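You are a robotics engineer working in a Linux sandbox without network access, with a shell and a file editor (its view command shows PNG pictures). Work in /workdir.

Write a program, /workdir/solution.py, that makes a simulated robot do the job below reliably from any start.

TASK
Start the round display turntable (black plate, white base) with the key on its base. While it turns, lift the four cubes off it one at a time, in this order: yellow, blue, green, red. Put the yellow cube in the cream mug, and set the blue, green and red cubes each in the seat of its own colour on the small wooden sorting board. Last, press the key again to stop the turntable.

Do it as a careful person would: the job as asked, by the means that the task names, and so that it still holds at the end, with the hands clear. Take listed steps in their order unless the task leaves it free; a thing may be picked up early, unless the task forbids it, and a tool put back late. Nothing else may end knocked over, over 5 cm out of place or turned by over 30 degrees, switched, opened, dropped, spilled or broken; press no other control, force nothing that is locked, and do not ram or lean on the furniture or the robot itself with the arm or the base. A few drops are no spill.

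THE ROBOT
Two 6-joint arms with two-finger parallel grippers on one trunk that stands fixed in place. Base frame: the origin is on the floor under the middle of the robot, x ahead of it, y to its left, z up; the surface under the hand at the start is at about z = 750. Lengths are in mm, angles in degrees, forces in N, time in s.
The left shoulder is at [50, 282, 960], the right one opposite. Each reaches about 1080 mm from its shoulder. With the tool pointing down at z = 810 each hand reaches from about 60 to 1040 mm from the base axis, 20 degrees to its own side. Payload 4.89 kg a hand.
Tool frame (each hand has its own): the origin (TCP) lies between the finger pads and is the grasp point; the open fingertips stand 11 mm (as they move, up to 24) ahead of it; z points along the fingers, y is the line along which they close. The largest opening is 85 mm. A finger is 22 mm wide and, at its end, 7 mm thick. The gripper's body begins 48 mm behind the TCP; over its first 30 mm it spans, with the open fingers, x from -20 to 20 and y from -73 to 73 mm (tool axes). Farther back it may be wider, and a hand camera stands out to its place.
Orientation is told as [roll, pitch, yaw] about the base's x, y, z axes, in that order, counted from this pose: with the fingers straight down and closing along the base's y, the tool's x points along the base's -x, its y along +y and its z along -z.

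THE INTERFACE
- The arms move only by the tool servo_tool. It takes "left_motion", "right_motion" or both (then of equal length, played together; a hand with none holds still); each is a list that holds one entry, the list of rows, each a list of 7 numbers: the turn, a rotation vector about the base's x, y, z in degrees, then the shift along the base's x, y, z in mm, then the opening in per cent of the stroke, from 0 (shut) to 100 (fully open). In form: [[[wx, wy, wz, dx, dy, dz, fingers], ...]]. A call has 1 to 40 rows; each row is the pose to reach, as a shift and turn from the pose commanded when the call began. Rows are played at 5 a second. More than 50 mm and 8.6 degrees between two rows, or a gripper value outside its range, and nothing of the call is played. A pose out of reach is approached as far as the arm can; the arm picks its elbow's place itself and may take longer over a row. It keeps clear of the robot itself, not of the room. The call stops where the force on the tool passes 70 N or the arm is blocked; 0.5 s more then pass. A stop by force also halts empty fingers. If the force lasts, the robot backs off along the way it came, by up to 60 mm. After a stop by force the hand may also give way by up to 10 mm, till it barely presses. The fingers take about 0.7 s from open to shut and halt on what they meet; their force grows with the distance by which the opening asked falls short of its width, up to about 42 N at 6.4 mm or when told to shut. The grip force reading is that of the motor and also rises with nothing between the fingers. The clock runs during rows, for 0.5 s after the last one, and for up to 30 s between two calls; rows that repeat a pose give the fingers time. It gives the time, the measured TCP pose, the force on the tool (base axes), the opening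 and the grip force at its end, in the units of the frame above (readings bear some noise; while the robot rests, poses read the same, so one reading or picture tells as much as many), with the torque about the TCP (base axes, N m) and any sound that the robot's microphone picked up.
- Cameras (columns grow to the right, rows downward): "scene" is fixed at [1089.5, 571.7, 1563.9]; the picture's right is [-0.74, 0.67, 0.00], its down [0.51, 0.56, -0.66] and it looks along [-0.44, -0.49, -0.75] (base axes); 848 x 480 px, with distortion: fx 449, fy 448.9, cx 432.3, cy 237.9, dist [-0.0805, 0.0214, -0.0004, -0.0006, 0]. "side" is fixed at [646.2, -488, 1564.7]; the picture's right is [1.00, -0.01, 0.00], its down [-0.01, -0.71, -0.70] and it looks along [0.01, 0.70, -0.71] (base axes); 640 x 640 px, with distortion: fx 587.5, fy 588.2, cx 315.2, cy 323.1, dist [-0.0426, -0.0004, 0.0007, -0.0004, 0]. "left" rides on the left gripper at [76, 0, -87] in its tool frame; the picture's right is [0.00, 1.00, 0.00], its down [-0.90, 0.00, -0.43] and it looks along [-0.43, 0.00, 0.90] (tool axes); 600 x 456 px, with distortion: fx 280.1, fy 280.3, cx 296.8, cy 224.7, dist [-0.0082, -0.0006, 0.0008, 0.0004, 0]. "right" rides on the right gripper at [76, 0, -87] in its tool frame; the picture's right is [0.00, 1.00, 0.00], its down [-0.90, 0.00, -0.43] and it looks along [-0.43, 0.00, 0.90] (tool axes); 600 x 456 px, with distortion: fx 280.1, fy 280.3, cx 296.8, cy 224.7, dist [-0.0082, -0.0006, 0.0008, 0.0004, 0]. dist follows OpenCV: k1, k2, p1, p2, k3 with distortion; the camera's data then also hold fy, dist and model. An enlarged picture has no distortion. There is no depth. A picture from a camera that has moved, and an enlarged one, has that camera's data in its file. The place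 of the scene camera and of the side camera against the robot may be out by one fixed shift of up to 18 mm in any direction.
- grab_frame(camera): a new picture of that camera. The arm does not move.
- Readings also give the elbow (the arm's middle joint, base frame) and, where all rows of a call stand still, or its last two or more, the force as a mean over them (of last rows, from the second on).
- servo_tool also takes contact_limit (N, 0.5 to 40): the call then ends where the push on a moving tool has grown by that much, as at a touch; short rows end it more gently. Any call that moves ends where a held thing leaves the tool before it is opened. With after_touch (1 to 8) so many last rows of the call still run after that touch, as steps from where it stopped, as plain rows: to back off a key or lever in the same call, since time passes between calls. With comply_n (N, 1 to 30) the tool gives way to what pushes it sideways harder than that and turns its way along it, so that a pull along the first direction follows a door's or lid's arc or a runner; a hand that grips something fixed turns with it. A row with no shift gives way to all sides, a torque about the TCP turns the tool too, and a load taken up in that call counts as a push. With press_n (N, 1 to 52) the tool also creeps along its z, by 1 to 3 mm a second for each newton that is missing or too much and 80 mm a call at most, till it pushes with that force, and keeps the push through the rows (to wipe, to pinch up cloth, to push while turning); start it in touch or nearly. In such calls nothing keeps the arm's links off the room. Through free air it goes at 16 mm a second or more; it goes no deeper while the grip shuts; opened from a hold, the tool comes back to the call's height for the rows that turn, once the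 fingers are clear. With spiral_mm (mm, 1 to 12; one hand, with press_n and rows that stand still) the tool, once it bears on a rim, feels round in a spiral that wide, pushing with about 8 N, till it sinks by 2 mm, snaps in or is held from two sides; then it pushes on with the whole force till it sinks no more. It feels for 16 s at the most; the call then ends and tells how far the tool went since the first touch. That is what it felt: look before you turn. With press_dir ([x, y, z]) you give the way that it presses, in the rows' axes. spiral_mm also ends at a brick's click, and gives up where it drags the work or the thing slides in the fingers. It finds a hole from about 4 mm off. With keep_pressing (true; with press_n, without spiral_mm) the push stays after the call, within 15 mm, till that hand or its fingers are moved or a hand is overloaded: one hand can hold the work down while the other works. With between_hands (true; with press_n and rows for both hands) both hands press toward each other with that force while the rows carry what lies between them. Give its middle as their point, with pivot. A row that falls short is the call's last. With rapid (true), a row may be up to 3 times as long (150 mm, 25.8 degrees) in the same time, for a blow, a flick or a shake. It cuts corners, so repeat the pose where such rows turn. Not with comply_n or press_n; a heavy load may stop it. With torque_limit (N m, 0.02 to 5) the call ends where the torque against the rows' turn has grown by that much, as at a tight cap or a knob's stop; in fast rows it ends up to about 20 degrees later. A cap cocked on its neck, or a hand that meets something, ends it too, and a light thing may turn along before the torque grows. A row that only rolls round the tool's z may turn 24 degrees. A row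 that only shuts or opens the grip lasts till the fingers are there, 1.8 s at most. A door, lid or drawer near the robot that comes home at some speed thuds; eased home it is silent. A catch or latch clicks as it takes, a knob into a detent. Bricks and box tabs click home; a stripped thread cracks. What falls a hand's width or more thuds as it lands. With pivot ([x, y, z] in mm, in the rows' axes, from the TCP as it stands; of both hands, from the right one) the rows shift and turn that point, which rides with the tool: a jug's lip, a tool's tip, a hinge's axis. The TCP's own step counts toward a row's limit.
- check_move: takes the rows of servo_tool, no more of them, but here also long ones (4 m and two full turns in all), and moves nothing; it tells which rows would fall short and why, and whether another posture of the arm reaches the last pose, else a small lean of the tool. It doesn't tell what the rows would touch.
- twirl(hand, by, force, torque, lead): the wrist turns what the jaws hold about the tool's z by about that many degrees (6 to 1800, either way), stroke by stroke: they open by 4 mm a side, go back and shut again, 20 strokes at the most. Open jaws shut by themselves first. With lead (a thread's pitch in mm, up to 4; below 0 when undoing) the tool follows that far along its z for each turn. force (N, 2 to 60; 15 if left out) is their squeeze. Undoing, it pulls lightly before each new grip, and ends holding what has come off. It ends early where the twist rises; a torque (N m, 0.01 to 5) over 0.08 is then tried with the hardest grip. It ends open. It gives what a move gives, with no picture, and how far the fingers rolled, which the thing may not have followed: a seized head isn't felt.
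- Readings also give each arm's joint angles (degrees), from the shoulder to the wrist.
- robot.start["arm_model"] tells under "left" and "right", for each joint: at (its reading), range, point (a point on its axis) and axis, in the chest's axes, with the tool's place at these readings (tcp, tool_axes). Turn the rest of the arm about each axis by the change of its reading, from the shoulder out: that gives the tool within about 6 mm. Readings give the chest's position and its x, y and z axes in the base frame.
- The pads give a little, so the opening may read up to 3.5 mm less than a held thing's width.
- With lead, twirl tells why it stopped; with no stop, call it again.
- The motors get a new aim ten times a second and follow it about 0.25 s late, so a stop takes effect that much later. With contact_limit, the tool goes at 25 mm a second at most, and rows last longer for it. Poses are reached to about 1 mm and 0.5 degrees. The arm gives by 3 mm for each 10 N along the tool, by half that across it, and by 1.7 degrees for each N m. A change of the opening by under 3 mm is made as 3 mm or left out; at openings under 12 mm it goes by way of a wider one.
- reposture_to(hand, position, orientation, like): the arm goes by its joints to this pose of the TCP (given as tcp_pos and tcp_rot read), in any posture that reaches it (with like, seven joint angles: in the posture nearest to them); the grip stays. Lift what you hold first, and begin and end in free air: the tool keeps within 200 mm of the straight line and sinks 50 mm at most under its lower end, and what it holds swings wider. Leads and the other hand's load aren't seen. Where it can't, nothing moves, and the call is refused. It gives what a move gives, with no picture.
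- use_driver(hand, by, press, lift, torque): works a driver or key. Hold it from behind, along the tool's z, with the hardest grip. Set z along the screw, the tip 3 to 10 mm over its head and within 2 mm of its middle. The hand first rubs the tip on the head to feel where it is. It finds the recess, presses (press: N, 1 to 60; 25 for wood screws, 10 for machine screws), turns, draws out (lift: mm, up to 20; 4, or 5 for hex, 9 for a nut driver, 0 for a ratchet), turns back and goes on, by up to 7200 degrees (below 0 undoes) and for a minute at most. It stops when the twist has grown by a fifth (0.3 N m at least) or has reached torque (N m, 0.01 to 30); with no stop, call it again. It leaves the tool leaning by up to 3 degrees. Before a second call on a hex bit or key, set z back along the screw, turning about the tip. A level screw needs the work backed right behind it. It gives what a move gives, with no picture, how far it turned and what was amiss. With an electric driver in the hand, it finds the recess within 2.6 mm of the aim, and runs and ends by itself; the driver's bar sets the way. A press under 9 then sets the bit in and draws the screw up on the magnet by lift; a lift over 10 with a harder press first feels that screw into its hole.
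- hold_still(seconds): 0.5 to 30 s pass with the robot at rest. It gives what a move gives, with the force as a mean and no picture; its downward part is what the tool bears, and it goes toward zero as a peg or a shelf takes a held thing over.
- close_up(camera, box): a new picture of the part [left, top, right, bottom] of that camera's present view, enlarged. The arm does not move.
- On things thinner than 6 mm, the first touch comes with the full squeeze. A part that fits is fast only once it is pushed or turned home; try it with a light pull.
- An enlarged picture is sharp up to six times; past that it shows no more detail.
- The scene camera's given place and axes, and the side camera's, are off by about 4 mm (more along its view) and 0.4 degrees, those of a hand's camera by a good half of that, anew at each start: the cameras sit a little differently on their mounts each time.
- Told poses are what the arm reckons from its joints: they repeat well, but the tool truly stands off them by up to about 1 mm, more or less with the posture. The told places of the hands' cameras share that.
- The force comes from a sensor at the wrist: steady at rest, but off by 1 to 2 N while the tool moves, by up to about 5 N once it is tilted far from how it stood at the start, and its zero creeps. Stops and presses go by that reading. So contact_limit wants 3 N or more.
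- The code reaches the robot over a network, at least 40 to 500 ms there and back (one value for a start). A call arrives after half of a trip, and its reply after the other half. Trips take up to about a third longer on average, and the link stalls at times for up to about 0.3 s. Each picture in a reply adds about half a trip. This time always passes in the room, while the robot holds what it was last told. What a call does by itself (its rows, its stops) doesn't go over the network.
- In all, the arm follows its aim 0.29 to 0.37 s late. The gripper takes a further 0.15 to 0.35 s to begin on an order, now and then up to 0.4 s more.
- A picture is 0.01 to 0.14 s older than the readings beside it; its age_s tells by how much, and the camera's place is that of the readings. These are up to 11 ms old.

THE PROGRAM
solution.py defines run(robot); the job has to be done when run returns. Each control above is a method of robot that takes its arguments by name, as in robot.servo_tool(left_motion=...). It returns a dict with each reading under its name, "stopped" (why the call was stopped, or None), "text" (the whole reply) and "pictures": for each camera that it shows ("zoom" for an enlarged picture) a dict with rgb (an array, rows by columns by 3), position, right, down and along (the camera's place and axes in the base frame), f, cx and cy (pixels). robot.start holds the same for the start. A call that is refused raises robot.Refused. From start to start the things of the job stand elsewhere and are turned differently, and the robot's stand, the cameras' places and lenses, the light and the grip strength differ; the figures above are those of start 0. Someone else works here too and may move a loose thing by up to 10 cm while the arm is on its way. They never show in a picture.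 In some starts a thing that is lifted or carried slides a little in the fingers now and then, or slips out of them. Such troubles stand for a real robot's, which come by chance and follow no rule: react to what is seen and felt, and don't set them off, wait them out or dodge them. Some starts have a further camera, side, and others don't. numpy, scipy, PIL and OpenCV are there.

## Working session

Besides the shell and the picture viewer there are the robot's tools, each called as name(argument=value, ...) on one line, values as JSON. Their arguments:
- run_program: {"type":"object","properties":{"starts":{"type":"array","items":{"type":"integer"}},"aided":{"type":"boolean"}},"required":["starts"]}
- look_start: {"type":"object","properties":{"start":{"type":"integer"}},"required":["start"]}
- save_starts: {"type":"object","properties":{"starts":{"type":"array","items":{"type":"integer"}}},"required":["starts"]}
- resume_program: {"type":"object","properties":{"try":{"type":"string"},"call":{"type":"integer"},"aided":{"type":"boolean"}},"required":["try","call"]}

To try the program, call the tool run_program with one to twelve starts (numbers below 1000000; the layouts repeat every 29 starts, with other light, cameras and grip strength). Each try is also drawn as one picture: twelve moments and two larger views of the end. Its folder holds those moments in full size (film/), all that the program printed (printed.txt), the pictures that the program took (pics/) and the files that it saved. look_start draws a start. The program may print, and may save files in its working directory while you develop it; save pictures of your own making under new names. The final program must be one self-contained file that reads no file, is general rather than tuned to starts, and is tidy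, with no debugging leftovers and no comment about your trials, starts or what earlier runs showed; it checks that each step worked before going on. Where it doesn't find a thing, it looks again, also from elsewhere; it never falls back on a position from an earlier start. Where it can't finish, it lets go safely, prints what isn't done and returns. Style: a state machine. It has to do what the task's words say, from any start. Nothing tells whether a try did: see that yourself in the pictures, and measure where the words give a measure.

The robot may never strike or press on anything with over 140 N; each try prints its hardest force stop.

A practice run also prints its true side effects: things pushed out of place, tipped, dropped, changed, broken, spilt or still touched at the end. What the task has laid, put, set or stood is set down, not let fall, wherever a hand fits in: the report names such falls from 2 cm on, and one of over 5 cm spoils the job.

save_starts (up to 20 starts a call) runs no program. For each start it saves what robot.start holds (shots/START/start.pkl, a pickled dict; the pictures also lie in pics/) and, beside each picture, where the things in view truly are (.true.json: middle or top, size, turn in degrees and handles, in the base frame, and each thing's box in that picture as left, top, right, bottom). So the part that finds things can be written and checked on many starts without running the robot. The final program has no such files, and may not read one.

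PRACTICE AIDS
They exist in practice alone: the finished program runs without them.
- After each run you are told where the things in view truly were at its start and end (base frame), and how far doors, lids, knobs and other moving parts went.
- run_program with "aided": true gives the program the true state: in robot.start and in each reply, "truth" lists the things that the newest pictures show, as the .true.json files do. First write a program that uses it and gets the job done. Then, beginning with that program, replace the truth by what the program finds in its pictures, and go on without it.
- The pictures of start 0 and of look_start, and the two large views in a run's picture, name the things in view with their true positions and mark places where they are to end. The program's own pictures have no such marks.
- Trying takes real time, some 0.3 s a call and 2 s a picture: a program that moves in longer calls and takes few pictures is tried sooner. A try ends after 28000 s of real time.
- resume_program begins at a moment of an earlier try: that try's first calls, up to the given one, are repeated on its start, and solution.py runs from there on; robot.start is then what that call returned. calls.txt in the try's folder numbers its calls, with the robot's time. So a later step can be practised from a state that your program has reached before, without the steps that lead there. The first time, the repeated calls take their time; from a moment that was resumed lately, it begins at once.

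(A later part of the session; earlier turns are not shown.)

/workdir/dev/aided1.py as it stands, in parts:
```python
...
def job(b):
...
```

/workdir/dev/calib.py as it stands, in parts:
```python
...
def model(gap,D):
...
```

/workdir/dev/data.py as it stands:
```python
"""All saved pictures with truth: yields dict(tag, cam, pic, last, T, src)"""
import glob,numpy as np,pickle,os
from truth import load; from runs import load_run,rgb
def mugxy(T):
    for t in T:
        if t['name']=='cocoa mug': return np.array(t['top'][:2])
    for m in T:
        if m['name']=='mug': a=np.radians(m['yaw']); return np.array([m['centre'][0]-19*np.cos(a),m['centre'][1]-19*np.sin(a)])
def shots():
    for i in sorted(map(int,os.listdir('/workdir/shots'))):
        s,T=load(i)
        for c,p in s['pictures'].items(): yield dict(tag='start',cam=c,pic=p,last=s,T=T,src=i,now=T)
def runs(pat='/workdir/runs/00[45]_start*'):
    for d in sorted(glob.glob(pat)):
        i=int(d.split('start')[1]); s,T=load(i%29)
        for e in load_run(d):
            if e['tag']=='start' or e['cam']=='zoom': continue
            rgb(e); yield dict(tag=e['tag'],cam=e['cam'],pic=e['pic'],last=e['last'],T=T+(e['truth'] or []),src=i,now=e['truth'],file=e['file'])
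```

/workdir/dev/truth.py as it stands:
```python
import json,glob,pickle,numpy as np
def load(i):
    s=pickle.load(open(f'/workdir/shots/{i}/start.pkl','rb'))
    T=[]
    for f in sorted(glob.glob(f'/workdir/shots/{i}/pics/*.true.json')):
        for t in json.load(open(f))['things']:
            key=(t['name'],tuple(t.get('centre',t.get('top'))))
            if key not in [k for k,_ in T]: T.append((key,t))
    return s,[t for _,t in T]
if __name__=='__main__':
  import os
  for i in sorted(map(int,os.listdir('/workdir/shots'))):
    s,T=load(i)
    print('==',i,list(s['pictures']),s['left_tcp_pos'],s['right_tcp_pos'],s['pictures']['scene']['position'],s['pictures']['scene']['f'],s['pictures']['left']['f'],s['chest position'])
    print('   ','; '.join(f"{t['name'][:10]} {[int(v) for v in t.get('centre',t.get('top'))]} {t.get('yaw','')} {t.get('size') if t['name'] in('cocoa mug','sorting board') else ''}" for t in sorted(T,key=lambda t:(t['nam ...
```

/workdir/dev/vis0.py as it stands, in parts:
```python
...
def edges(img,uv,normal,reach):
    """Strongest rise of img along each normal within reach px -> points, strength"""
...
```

View /workdir/dev/a.png

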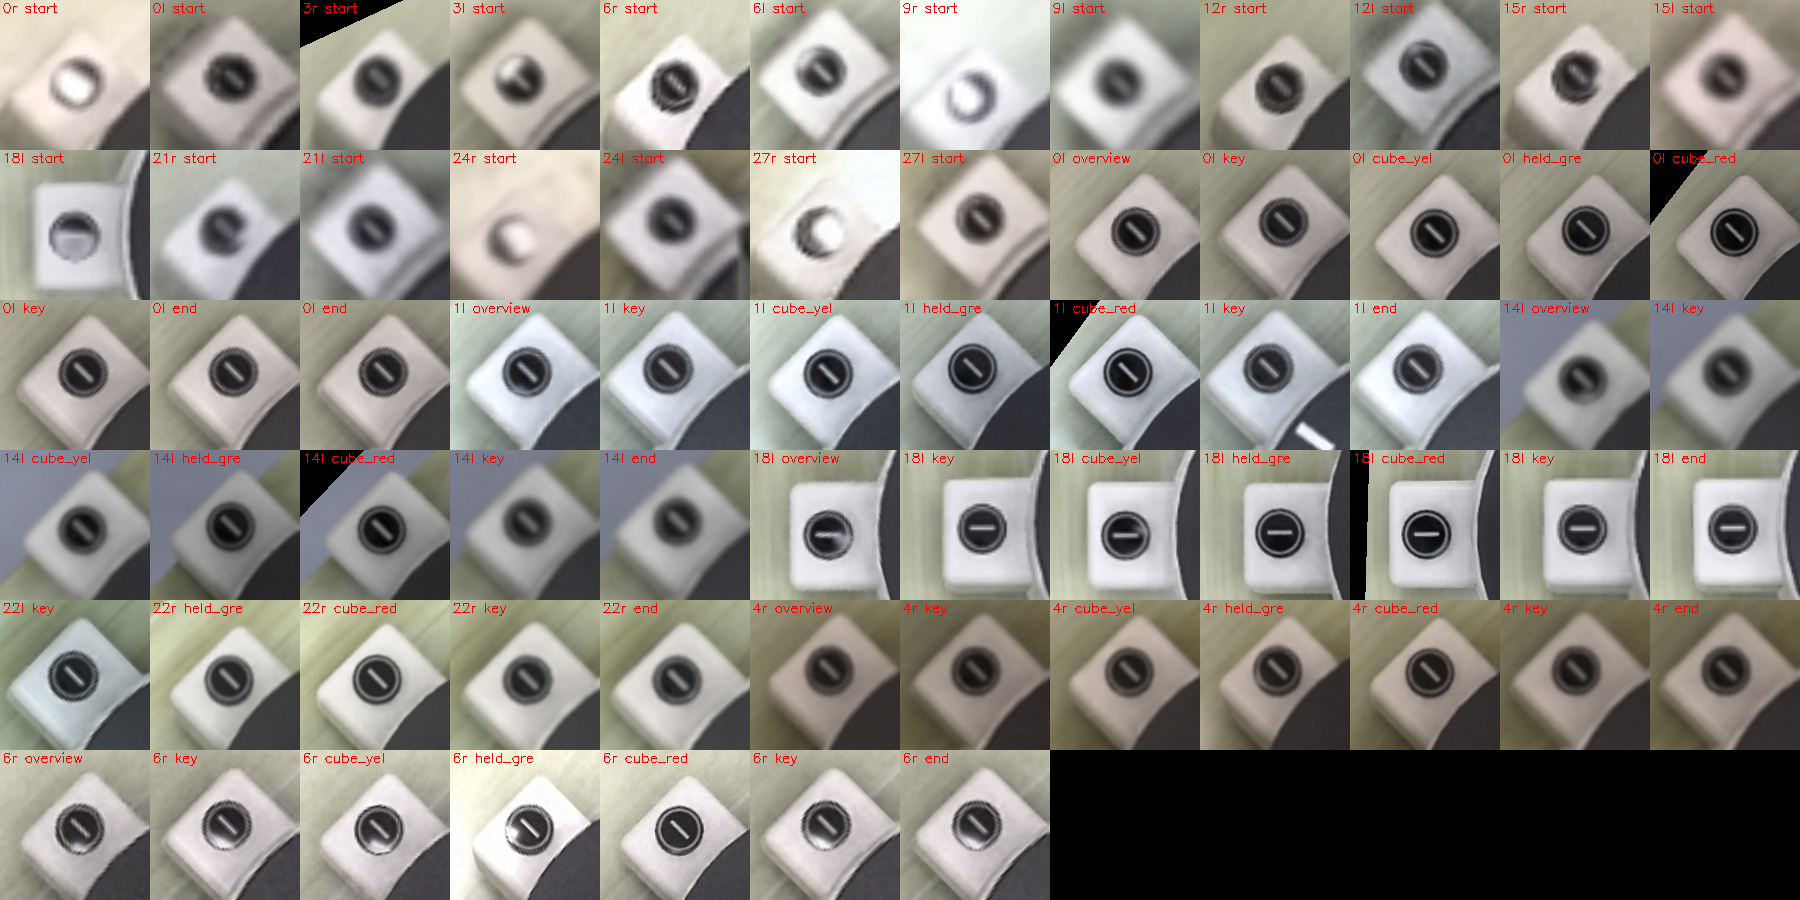

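```bash
mkdir -p /workdir/dev/parts; cd /workdir/dev/parts; cat > 1_head.py <<'E'
"""Start the turntable, sort the four cubes off it while it turns, and stop it again.

Lengths are in mm, angles in degrees and times in s, in the base frame unless said otherwise.
The fixed cameras only suggest where to look; every approach rests on a new hand picture.
"""

import itertools
from collections import Counter, namedtuple
from enum import Enum, auto

import cv2
import numpy as np
from scipy.optimize import least_squares
from scipy.spatial.transform import Rotation

# The things of the job.
ORDER = ("yellow", "blue", "green", "red")
HUES = {"yellow": (45, 19), "blue": (221, 22), "green": (150, 27), "red": (349, 17)}
TABLE = 750.0
WORK_AREA = ((200.0, -700.0), (1300.0, 950.0))
CUBE, CUBE_BEVEL = 30.0, 1.2
PLATE_TOP, PLATE_RADIUS, MARK_RADIUS = TABLE + 37, 75.0, 64.0
KEY_TOP, KEY_RADIUS, KEY_FROM_AXIS = TABLE + 24, 10.0, 96.0
MUG_RIM, MUG_FLOOR, MUG_RADIUS = TABLE + 95, TABLE + 7, 35.5
BOARD_TOP, SEAT_FLOOR, SEAT_WIDTH = TABLE + 16, TABLE + 6, 34.0
SEATS = {"blue": 55.0, "green": 0.0, "red": -55.0}  # along the board, from its middle

# The hands.
UP = np.array([0.0, 0.0, 1.0])
FINGERS_DOWN = np.diag([-1.0, 1.0, -1.0])
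CAMERA_PLACE = np.array([76.0, 0.0, -87.0])
CAMERA_AXES = Rotation.from_rotvec([0, -25.51, 0], degrees=True).as_matrix() @ np.array(
    [[0.0, -1.0, 0.0], [1.0, 0.0, 0.0], [0.0, 0.0, 1.0]])

Sighting = namedtuple("Sighting", "position yaw score")


class Trouble(Exception):
    """A step did not work; the message says what was seen or felt."""


# ---------------------------------------------------------------------------- geometry

def unit(vectors):
    return vectors / np.maximum(np.linalg.norm(vectors, axis=-1, keepdims=True), 1e-9)


def wrap(angle, period=360.0):
    return (angle + period / 2) % period - period / 2


def heading(yaw):
    """Level unit vector(s) pointing toward yaw."""
    angle = np.radians(yaw)
    return np.stack([np.cos(angle), np.sin(angle), np.zeros_like(angle)], axis=-1)


def bearing(vector):
    return np.degrees(np.arctan2(vector[1], vector[0]))


def apart(a, b):
    """Level distance between two points."""
    return np.hypot(a[0] - b[0], a[1] - b[1])


def at_height(point, z):
    return np.array([point[0], point[1], z])


def turn(vector):
    return Rotation.from_rotvec(vector, degrees=True).as_matrix()


def turn_between(start, end):
    return Rotation.from_matrix(end @ start.T).as_rotvec(degrees=True)


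def pointing(yaw, tilt=0.0):
    """Tool axes with the fingers leaning by tilt toward yaw and closing along a level line."""
    return turn(yaw * UP) @ turn([0, -tilt, 0]) @ FINGERS_DOWN


E
cat > 2_vision.py <<'E'
# ---------------------------------------------------------------------------- pictures

class View:
    """A picture together with the place and axes of its camera."""

    def __init__(self, picture, eye=None, axes=None):
        self.picture = picture
        if eye is None:
            eye = picture["position"]
            told = np.column_stack([picture["right"], picture["down"], picture["along"]])
            axes = Rotation.from_matrix(told).as_matrix()
        self.eye, self.axes = np.array(eye, float), axes
        self.focal = picture["f"]
        self.matrix = np.array([[self.focal, 0, picture["cx"]],
                                [0, picture.get("fy", self.focal), picture["cy"]], [0, 0, 1]])
        self.distortion = np.array(picture.get("dist", np.zeros(5)), float)
        self.rgb = cv2.GaussianBlur(np.asarray(picture["rgb"], np.float32), (3, 3), 0.6)
        self.grey = cv2.cvtColor(self.rgb, cv2.COLOR_RGB2GRAY)
        self.hsv = cv2.cvtColor(self.rgb, cv2.COLOR_RGB2HSV)

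    def project(self, points):
        """Pixels of points; NaN for those far outside the field of view."""
        local = (points - self.eye) @ self.axes
        ahead = local[..., 2] > 0.5 * np.hypot(local[..., 0], local[..., 1])
        depth = np.where(ahead, local[..., 2], np.nan)
        x, y = local[..., 0] / depth, local[..., 1] / depth
        k1, k2, p1, p2, k3 = self.distortion
        r2 = x * x + y * y
        gain = 1 + r2 * (k1 + r2 * (k2 + r2 * k3))
        bent = np.stack([x * gain + 2 * p1 * x * y + p2 * (r2 + 2 * x * x),
                         y * gain + 2 * p2 * x * y + p1 * (r2 + 2 * y * y)], axis=-1)
        return bent * np.diag(self.matrix)[:2] + self.matrix[:2, 2]

    def rays(self, pixels):
        pixels = np.asarray(pixels, float).reshape(-1, 1, 2)
        flat = cv2.undistortPoints(pixels, self.matrix, self.distortion)[:, 0]
        return unit(np.column_stack([flat, np.ones(len(flat))])) @ self.axes.T

    def below(self, ray, z):
        """Where a ray from the camera comes down to the height z."""
        return self.eye + ray * (z - self.eye[2]) / min(ray[2], -1e-3)

    def pixel_size(self, points):
        return np.maximum((points - self.eye) @ self.axes[:, 2], 1.0) / self.focal

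    def sample(self, image, points):
        return sample(image, self.project(points))

    def mask(self, colour, saturation):
        hue, spread = HUES[colour]
        return ((np.abs(wrap(self.hsv[..., 0] - hue)) < spread) & (self.hsv[..., 1] > saturation)
                & (self.hsv[..., 2] > 25)).astype(np.uint8)

    def blobs(self, colour):
        """Outlines of the patches of one colour, at several degrees of saturation."""
        for saturation in (0.72, 0.6) if colour == "yellow" else (0.6, 0.42):
            mask = cv2.morphologyEx(self.mask(colour, saturation), cv2.MORPH_OPEN, np.ones((2, 2)),
                                    anchor=(0, 0)) if False else self.mask(colour, saturation)
            for outline in cv2.findContours(mask, cv2.RETR_EXTERNAL, cv2.CHAIN_APPROX_NONE)[0]:
                if cv2.contourArea(outline) > 25:
                    yield outline[:, 0]


def sample(image, pixels):
    """Image values at a grid of pixels; NaN outside the picture."""
    pixels = np.nan_to_num(np.atleast_3d(pixels.T).T if pixels.ndim == 2 else pixels, nan=-9)
    return cv2.remap(image, pixels.astype(np.float32), None, cv2.INTER_LINEAR,
                     borderMode=cv2.BORDER_CONSTANT, borderValue=(np.nan,) * 4)


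def strongest_edges(image, pixels, across, reach):
    """Offset and strength of the steepest step within reach of each pixel, along across.

    In a one-channel image only a rise counts; in a colour image any change does.
    """
    steps = np.arange(-reach - 1.25, reach + 1.26, 0.25)
    profile = sample(image, pixels[:, None] + steps[:, None] * across[:, None])
    slope = profile[:, 8:] - profile[:, :-8]
    slope = np.nan_to_num(np.linalg.norm(slope, axis=2) if slope.ndim == 3 else slope)
    slope = cv2.GaussianBlur(slope, (7, 1), 1.5, borderType=cv2.BORDER_REPLICATE)
    before, here, after = slope[:, :-2], slope[:, 1:-1], slope[:, 2:]
    peaks = np.where((here >= before) & (here >= after), here, 0)
    best = np.arange(len(pixels)), peaks.argmax(axis=1)
    bend = np.minimum(before[best] - 2 * here[best] + after[best], -1e-6)
    fraction = np.clip(0.5 * (before[best] - after[best]) / bend, -1, 1)
    return steps[5:-5][best[1]] + 0.25 * fraction, peaks[best]


def fit_edges(view, image, model, start, reaches, slack=None, contrast=6.0):
    """Adjust a model's parameters until its edges lie on those of the image.

    model(parameters) gives points on the edges, the edges' directions and the directions in
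    which the image rises across them (zero where an edge is hidden). slack is how far each
    parameter may be expected to lie from start. Returns the parameters and, for each point,
    1 if it lies on an edge, 0 if not, and NaN if it is hidden.
    """
    start = parameters = np.array(start, float)
    slack = np.full(len(start), 1e3) if slack is None else np.array(slack, float)
    for reach in reaches:
        points, along, rising = model(parameters)
        shown = rising.any(axis=1)
        agrees = np.where(shown, 0.0, np.nan)
        pixels = view.project(points)
        across = unit(view.project(points + along) - pixels)[:, ::-1] * [1, -1]
        across *= np.sign(np.sum(across * (view.project(points + rising) - pixels), axis=1))[:, None]
        offsets, strengths = strongest_edges(image, pixels, across, reach)
        used = shown & (strengths > contrast)
        if used.sum() < 2 * len(start):
            break
        rays = view.rays((pixels + offsets[:, None] * across)[used])
        size = view.pixel_size(points[used])

        def misfit(trial):
            points, along, _ = model(trial)
            normals = unit(np.cross(rays, along[used]))
            return np.sum(normals * (points[used] - view.eye), axis=1) / size

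        parameters = least_squares(lambda trial: np.r_[misfit(trial), 0.3 * (trial - start) / slack],
                                   parameters, loss="cauchy", f_scale=reach / 6, max_nfev=15).x
        agrees[used] = np.abs(misfit(parameters)) < 0.8
    return parameters, agrees


def segments(lines):
    """Edge model from (start, end, rising direction, number of points) of straight edges."""
    counts = [line[3] for line in lines]
    starts, ends, rising = (np.repeat([line[i] for line in lines], counts, axis=0).astype(float)
                            for i in range(3))
    shares = np.concatenate([np.linspace(0, 1, count) for count in counts])
    return starts + shares[:, None] * (ends - starts), unit(ends - starts), rising


# ---------------------------------------------------------------------------- round things

def find_circles(view, z, radius, area, step, count):
    """Level circles at the height z that are darker than what borders them, best first."""
    (left, near), (right, far) = area
    grid = np.stack(np.meshgrid(np.arange(left, right, step), np.arange(near, far, step), z), -1)[:, :, 0]
    flat = np.log(view.sample(view.grey, grid) + 10)
    slopes = [np.nan_to_num(cv2.Sobel(flat, cv2.CV_32F, *order) / 8) for order in ((1, 0), (0, 1))]
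    steepness = np.sqrt(slopes[0] ** 2 + slopes[1] ** 2 + 0.025 ** 2)
    span = np.arange(-int(radius / step) - 3, int(radius / step) + 4)
    offsets = np.meshgrid(span, span)
    distance = np.maximum(np.hypot(*offsets), 1)
    ring = np.exp(-((distance - radius / step) / 0.9) ** 2)
    votes = sum(cv2.filter2D(slope / steepness, -1, ring * offset / distance / ring.sum(),
                             borderType=cv2.BORDER_CONSTANT) for slope, offset in zip(slopes, offsets))
    outward = heading(np.arange(0.0, 360.0, 6.0))
    found = []
    for _ in range(count):
        _, strength, _, (column, row) = cv2.minMaxLoc(votes)
        if strength < 0.25:
            break
        cv2.circle(votes, (column, row), int(0.6 * radius / step), 0, -1)
        start = grid[row, column]
        reach = max(1.5, 1.5 * step / view.pixel_size(start))
        fitted, agrees = fit_edges(
            view, view.grey,
            lambda p: (at_height(p, z) + p[2] * outward, np.cross(UP, outward), outward),
            [start[0], start[1], radius], (reach, 1.5), slack=[1e3, 1e3, 0.2])
        found.append((Sighting(at_height(fitted, z), 0.0, agrees.mean()),strength,fitted[2]))
    return found


def ring_colour(view, centre, radius):
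    """Median hue, saturation and brightness along a level circle."""
    rgb = view.sample(view.rgb, centre + radius * heading(np.arange(0.0, 360.0, 10.0)))[0]
    rgb = rgb[~np.isnan(rgb[:, 0])]
    middle = np.median(rgb, axis=0) if len(rgb) else np.zeros(3)
    return cv2.cvtColor(np.float32([[middle]]), cv2.COLOR_RGB2HSV)[0, 0]
E
cd ..; cat > build.sh <<'E'
cat /workdir/dev/parts/[0-9]_*.py > /workdir/dev/sol.py
E
sh build.sh; cat > t_circ.py <<'E'
from data import *; from sol import *; import time,sys
print(CAMERA_AXES.T.round(4))
what=sys.argv[1]
rows=[]
for e in list(shots())+[e for e in runs() if e['tag'] in('mug','mug_held','overview','key','mug_done','cube_red','held_blue')]:
    v=View(e['pic']); t0=time.time()
    if what=='mug': m=mugxy(e['T']); z,r,st=MUG_RIM,MUG_RADIUS,1.5
    else:
        m=[t for t in e['T'] if t['name']=='cube'][0]['centre'][:2]; z,r,st=PLATE_TOP,PLATE_RADIUS,3
    if m is None: m=np.array([0,0])
    F=find_circles(v,z,r,WORK_AREA,st,4)
    for k,(s,vote,rr) in enumerate(F):
        d=apart(s.position,m)
        rows.append((e['src'],e['cam'],e['tag'],k,d,s.score,vote,rr,*ring_colour(v,s.position,r*.75),*ring_colour(v,s.position,r+2 if what=='mug' else r+6),*s.position[:2]))
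print('time',time.time()-t0)
fmt=lambda r:' '.join(f'{x:.2f}' if isinstance(x,(float,np.floating)) else str(x) for x in r)
P=sorted([r for r in rows if r[4]<25],key=lambda r:r[6]); N=sorted([r for r in rows if r[4]>=25],key=lambda r:-r[6])
print(len(P),len(N)); print('pos'); [print(fmt(r)) for r in P[:22]]; print('neg'); [print(fmt(r)) for r in N[:22]]
A=np.array([r[4:] for r in P if r[6]>.45],float); print(np.percentile(A,[0,5,50,95,100],axis=0).round(2)[:,:-2])
E
python t_circ.py mug; python t_circ.py plate
```

```text
[[ 0.      1.      0.    ]
 [-0.9025  0.     -0.4307]
 [-0.4307  0.      0.9025]]
time 0.44185495376586914
118 570
pos
0 left held_blue 1 21.89 0.17 0.45 34.27 29.24 0.14 15.83 27.60 0.11 29.62 972.05 256.99
6 right key 1 5.23 0.55 0.50 34.83 34.92 0.24 149.17 52.84 0.09 252.99 841.86 -250.80
18 left key 1 23.75 0.32 0.51 35.24 63.04 0.06 31.93 24.27 0.04 43.02 711.28 760.19
6 right key 1 5.77 0.57 0.51 34.71 33.02 0.26 145.24 55.29 0.09 252.91 841.30 -250.65
10 right start 1 4.26 0.72 0.51 35.70 38.45 0.23 129.15 40.78 0.13 196.39 935.26 39.02
5 left start 3 4.10 0.48 0.52 35.50 334.32 0.03 21.77 41.62 0.22 67.38 1078.91 201.69
18 left mug 1 21.78 0.12 0.52 35.44 47.60 0.21 132.74 59.03 0.14 153.46 708.12 767.14
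8 right start 0 1.09 0.68 0.54 34.81 40.64 0.22 156.23 39.59 0.16 221.19 941.33 -144.87
18 left mug_held 1 21.99 0.23 0.55 34.46 48.09 0.20 125.12 50.96 0.18 148.16 706.76 769.39
14 left overview 0 4.84 0.57 0.55 35.58 43.01 0.25 114.72 44.87 0.15 173.72 941.84 148.84
6 right mug_held 1 24.62 0.28 0.57 35.61 52.82 0.18 138.12 47.70 0.19 162.09 822.95 -262.65
6 right overview 0 1.15 0.58 0.57 34.93 40.30 0.23 75.50 38.26 0.13 158.46 844.42 -252.43
14 left mug_done 1 18.30 0.12 0.58 35.43 39.92 0.26 101.36 61.05 0.20 113.59 919.93 155.60
14 left key 1 14.82 0.20 0.59 35.44 47.74 0.08 21.30 45.64 0.15 36.16 924.75 157.34
0 left key 0 1.37 0.62 0.59 35.49 35.65 0.25 117.82 36.69 0.18 205.96 992.64 249.21
0 left key 0 1.06 0.63 0.60 35.28 34.73 0.27 115.02 37.13 0.18 219.02 992.19 249.04
6 right mug_done 1 21.55 0.22 0.61 34.97 41.42 0.23 145.29 53.31 0.17 162.81 825.09 -259.25
14 left key 0 15.45 0.22 0.62 35.43 54.32 0.11 21.57 66.87 0.04 36.46 922.70 154.85
6 right held_blue 0 4.01 0.78 0.62 34.86 36.92 0.24 164.25 52.83 0.08 253.44 842.09 -253.08
19 left start 2 8.02 0.70 0.62 34.87 41.17 0.20 92.35 49.28 0.11 176.26 833.11 16.44
26 right start 0 1.26 0.78 0.66 35.30 39.18 0.25 120.24 42.59 0.17 193.58 904.73 107.03
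0 left overview 0 2.62 0.73 0.67 35.58 34.86 0.25 112.26 36.16 0.18 214.27 993.09 245.62
neg
9 scene start 0 983.31 1.00 0.97 35.54 39.28 0.24 126.14 44.44 0.12 198.14 983.21 14.48
6 side start 0 884.28 1.00 0.96 36.13 34.74 0.32 145.58 37.40 0.15 241.45 848.46 -249.13
12 side start 0 860.80 1.00 0.96 35.92 33.40 0.35 135.08 32.90 0.25 218.54 845.91 -159.43
9 side start 0 980.48 1.00 0.95 35.41 34.88 0.31 120.96 33.20 0.18 208.50 980.19 23.58
12 scene start 0 856.40 1.00 0.95 36.79 39.51 0.29 140.01 45.51 0.20 206.38 840.73 -163.08
6 scene start 0 887.48 1.00 0.95 36.00 39.49 0.26 180.51 50.66 0.06 246.83 854.70 -238.99
16 scene start 1 232.89 0.45 0.80 35.15 216.99 0.13 57.16 213.26 0.34 95.44 1222.54 145.63
28 scene start 1 143.69 0.60 0.78 33.33 235.70 0.16 69.74 219.01 0.36 128.36 1193.31 279.95
10 left start 1 156.03 0.35 0.75 35.51 216.23 0.36 70.70 219.18 0.22 92.92 980.15 187.08
21 side start 1 43.62 0.55 0.73 35.48 44.85 0.23 142.11 55.64 0.15 123.78 1031.01 279.44
1 side start 1 152.65 0.55 0.73 33.48 226.03 0.13 52.06 213.92 0.32 99.39 1155.90 411.77
14 left start 0 223.03 0.30 0.72 35.45 213.08 0.37 80.31 214.78 0.21 105.74 981.50 367.55
23 side start 1 225.86 1.00 0.72 33.33 43.78 0.22 171.69 46.00 0.20 186.51 1201.86 -20.88
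10 side start 1 551.11 0.65 0.71 33.65 10.84 0.35 62.38 23.50 0.29 140.04 1115.34 -480.36
0 side start 1 204.63 0.37 0.71 35.18 193.81 0.11 54.21 216.24 0.28 102.88 1192.30 289.91
15 scene start 1 129.59 0.45 0.71 35.51 265.66 0.08 55.43 215.11 0.27 88.60 1054.58 127.33
8 side start 1 165.23 0.40 0.71 34.98 219.55 0.17 71.13 196.27 0.15 123.81 1062.58 -31.03
27 left start 1 116.58 0.50 0.70 34.48 216.21 0.27 76.30 216.06 0.14 111.43 1043.02 221.42
11 scene start 1 234.78 0.42 0.69 36.10 214.74 0.19 72.91 148.95 0.06 105.50 1245.33 227.80
23 side start 2 199.75 0.38 0.69 35.47 316.50 0.04 53.64 219.47 0.19 97.73 1124.02 113.13
24 scene start 1 182.87 0.38 0.68 34.68 206.16 0.06 60.49 220.73 0.13 113.64 1172.69 110.86
5 scene start 1 175.57 0.40 0.68 35.51 244.68 0.16 55.90 219.71 0.27 102.35 1256.54 228.65
[[1.8000e-01 1.2000e-01 5.0000e-01 3.3960e+01 2.9800e+01 3.0000e-02
  2.1300e+01 2.4270e+01 4.0000e-02 3.6160e+01]
 [1.0100e+00 2.7000e-01 5.4000e-01 3.4820e+01 3.3160e+01 1.4000e-01
  8.4820e+01 3.4400e+01 6.0000e-02 1.4603e+02]
 [6.6300e+00 1.0000e+00 9.5000e-01 3.5590e+01 3.8990e+01 2.5000e-01
  1.2636e+02 4.0780e+01 1.5000e-01 2.0507e+02]
 [1.9380e+01 1.0000e+00 9.7000e-01 3.6360e+01 5.4740e+01 3.5000e-01
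  1.6224e+02 6.5560e+01 2.3000e-01 2.4354e+02]
 [2.4620e+01 1.0000e+00 9.8000e-01 3.6600e+01 3.3432e+02 5.3000e-01
  1.7358e+02 8.0130e+01 2.7000e-01 2.5344e+02]]
[[ 0.      1.      0.    ]
 [-0.9025  0.     -0.4307]
 [-0.4307  0.      0.9025]]
time 0.2028794288635254
149 539
pos
1 right start 2 7.11 0.47 0.41 79.68 213.06 0.25 77.72 203.23 0.33 80.80 849.68 133.92
28 right start 0 8.54 0.50 0.45 75.02 358.79 0.06 62.91 328.30 0.01 95.20 859.77 9.25
16 left start 0 5.89 0.35 0.47 75.01 223.42 0.05 46.13 207.16 0.27 86.01 835.12 -136.43
22 left start 0 2.98 0.47 0.47 79.90 156.30 0.07 47.93 193.36 0.08 71.19 858.31 -148.03
11 right start 0 4.56 0.57 0.48 78.80 4.46 0.12 57.48 39.28 0.21 152.51 880.69 108.94
11 left start 0 7.55 0.52 0.48 76.92 189.87 0.05 42.31 195.26 0.09 75.44 875.45 105.14
9 right start 0 9.50 0.48 0.49 74.99 63.99 0.03 56.26 63.57 0.08 150.32 806.35 -45.29
7 right start 0 5.74 0.57 0.54 77.23 215.61 0.09 49.26 83.59 0.07 159.21 822.47 -52.15
28 left start 0 6.88 0.52 0.55 77.74 238.34 0.10 63.55 225.00 0.24 158.03 858.47 13.83
9 left start 0 3.37 0.67 0.56 77.03 219.49 0.09 71.18 87.54 0.03 161.16 808.21 -38.88
19 right start 0 9.86 0.55 0.56 75.01 229.73 0.10 67.10 74.36 0.07 162.95 647.65 -68.85
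22 right start 0 5.73 0.62 0.57 76.39 234.30 0.01 50.85 55.04 0.13 165.33 855.26 -156.03
17 left start 0 6.42 0.58 0.57 78.60 275.16 0.05 50.58 36.51 0.07 130.70 751.81 -39.69
22 left overview 0 2.10 0.58 0.58 76.19 179.26 0.07 56.28 77.42 0.17 178.63 859.96 -150.24
5 right start 0 8.64 0.55 0.58 75.38 299.92 0.02 46.50 63.83 0.14 140.45 868.42 87.67
0 left start 0 1.03 0.65 0.62 77.09 232.27 0.06 41.49 48.48 0.18 142.79 835.20 126.99
18 left held_blue 0 3.39 0.80 0.63 75.85 225.86 0.11 66.25 62.67 0.08 172.35 530.84 547.15
27 right start 0 5.92 0.68 0.64 77.57 317.06 0.04 74.66 39.70 0.10 182.98 715.67 -15.44
1 left start 0 2.39 0.70 0.65 77.66 219.43 0.15 63.08 80.93 0.09 176.23 849.92 143.21
24 left start 0 3.76 0.58 0.67 77.01 250.38 0.08 56.45 53.63 0.09 161.16 801.01 -21.82
1 left held_blue 0 2.95 0.80 0.67 76.03 209.84 0.19 71.03 80.88 0.14 170.27 848.60 143.92
14 left held_blue 0 3.45 0.82 0.67 75.54 203.71 0.14 57.63 67.08 0.09 149.15 658.43 122.34
neg
14 left start 1 427.18 0.22 0.66 74.98 224.39 0.24 103.20 80.91 0.10 162.28 1021.42 341.58
20 side start 1 249.64 0.30 0.64 73.53 6.90 0.07 39.96 17.58 0.07 67.19 570.56 320.89
8 side start 1 436.71 0.32 0.64 74.91 134.14 0.00 43.43 229.90 0.01 68.79 380.90 -462.49
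16 scene start 1 433.31 0.30 0.62 74.98 209.47 0.29 103.79 72.47 0.13 169.69 1205.84 98.64
11 side start 1 421.48 0.25 0.61 74.97 258.59 0.06 34.08 255.76 0.05 59.28 568.30 385.38
26 left start 1 415.59 0.32 0.60 74.95 205.66 0.16 79.97 50.08 0.28 143.28 1071.56 275.13
2 left start 1 409.96 0.28 0.59 75.03 203.27 0.25 71.97 69.93 0.16 125.56 1044.28 294.29
22 left mug 0 427.27 0.22 0.58 74.93 211.65 0.39 98.67 84.28 0.12 185.30 1221.43 73.68
19 side start 1 434.46 0.28 0.58 75.01 211.07 0.15 114.88 58.03 0.11 196.44 1035.92 136.64
19 side start 2 204.15 0.28 0.57 74.62 45.33 0.23 139.39 53.81 0.17 182.13 834.47 24.11
2 side start 1 300.60 0.48 0.57 74.96 217.43 0.09 38.92 220.22 0.07 59.79 477.07 300.19
0 scene start 1 393.98 0.25 0.56 75.05 313.22 0.05 31.13 326.19 0.04 61.79 456.74 238.16
27 scene start 1 278.87 0.17 0.56 75.06 38.65 0.32 165.38 41.54 0.26 213.09 935.65 164.35
23 side start 1 441.77 0.23 0.56 75.03 217.59 0.17 101.52 46.50 0.14 186.08 1068.29 89.21
1 left mug 0 266.32 0.15 0.56 75.18 64.68 0.15 140.29 88.42 0.10 188.42 1042.50 323.99
17 right start 1 503.08 0.27 0.55 74.91 224.69 0.09 15.70 247.19 0.08 25.61 1139.64 275.86
28 scene start 1 499.95 0.38 0.54 77.44 265.33 0.10 29.62 299.49 0.09 37.53 1051.42 -447.89
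1 left mug_done 0 273.39 0.07 0.53 74.90 83.33 0.16 156.99 80.09 0.12 205.52 1039.75 336.86
22 left mug_done 0 347.71 0.12 0.53 71.05 76.03 0.20 141.93 77.44 0.18 171.02 1025.26 153.84
10 left start 1 422.16 0.23 0.53 74.99 226.68 0.13 86.34 55.53 0.14 153.13 1015.77 161.90
27 side start 1 437.62 0.50 0.53 69.58 348.75 0.07 42.44 350.58 0.06 78.41 491.64 364.53
23 side start 2 406.77 0.22 0.53 74.98 319.52 0.08 26.45 263.92 0.12 46.36 268.67 -53.26
[[3.2000e-01 3.5000e-01 4.5000e-01 7.4180e+01 7.8000e-01 1.0000e-02
  4.1170e+01 2.3700e+01 1.0000e-02 7.1190e+01]
 [1.1500e+00 5.6000e-01 5.5000e-01 7.4970e+01 1.8480e+01 2.0000e-02
  4.4570e+01 3.4240e+01 5.0000e-02 1.3111e+02]
 [5.2500e+00 8.3000e-01 8.3000e-01 7.6230e+01 2.3579e+02 7.0000e-02
  5.9420e+01 5.4120e+01 1.3000e-01 1.6309e+02]
 [1.7220e+01 1.0000e+00 9.4000e-01 7.7540e+01 3.4201e+02 1.6000e-01
  7.5680e+01 1.3845e+02 2.4000e-01 1.9485e+02]
 [2.3220e+01 1.0000e+00 9.7000e-01 7.9900e+01 3.5993e+02 2.1000e-01
  9.3490e+01 3.2830e+02 3.1000e-01 2.3759e+02]]
```

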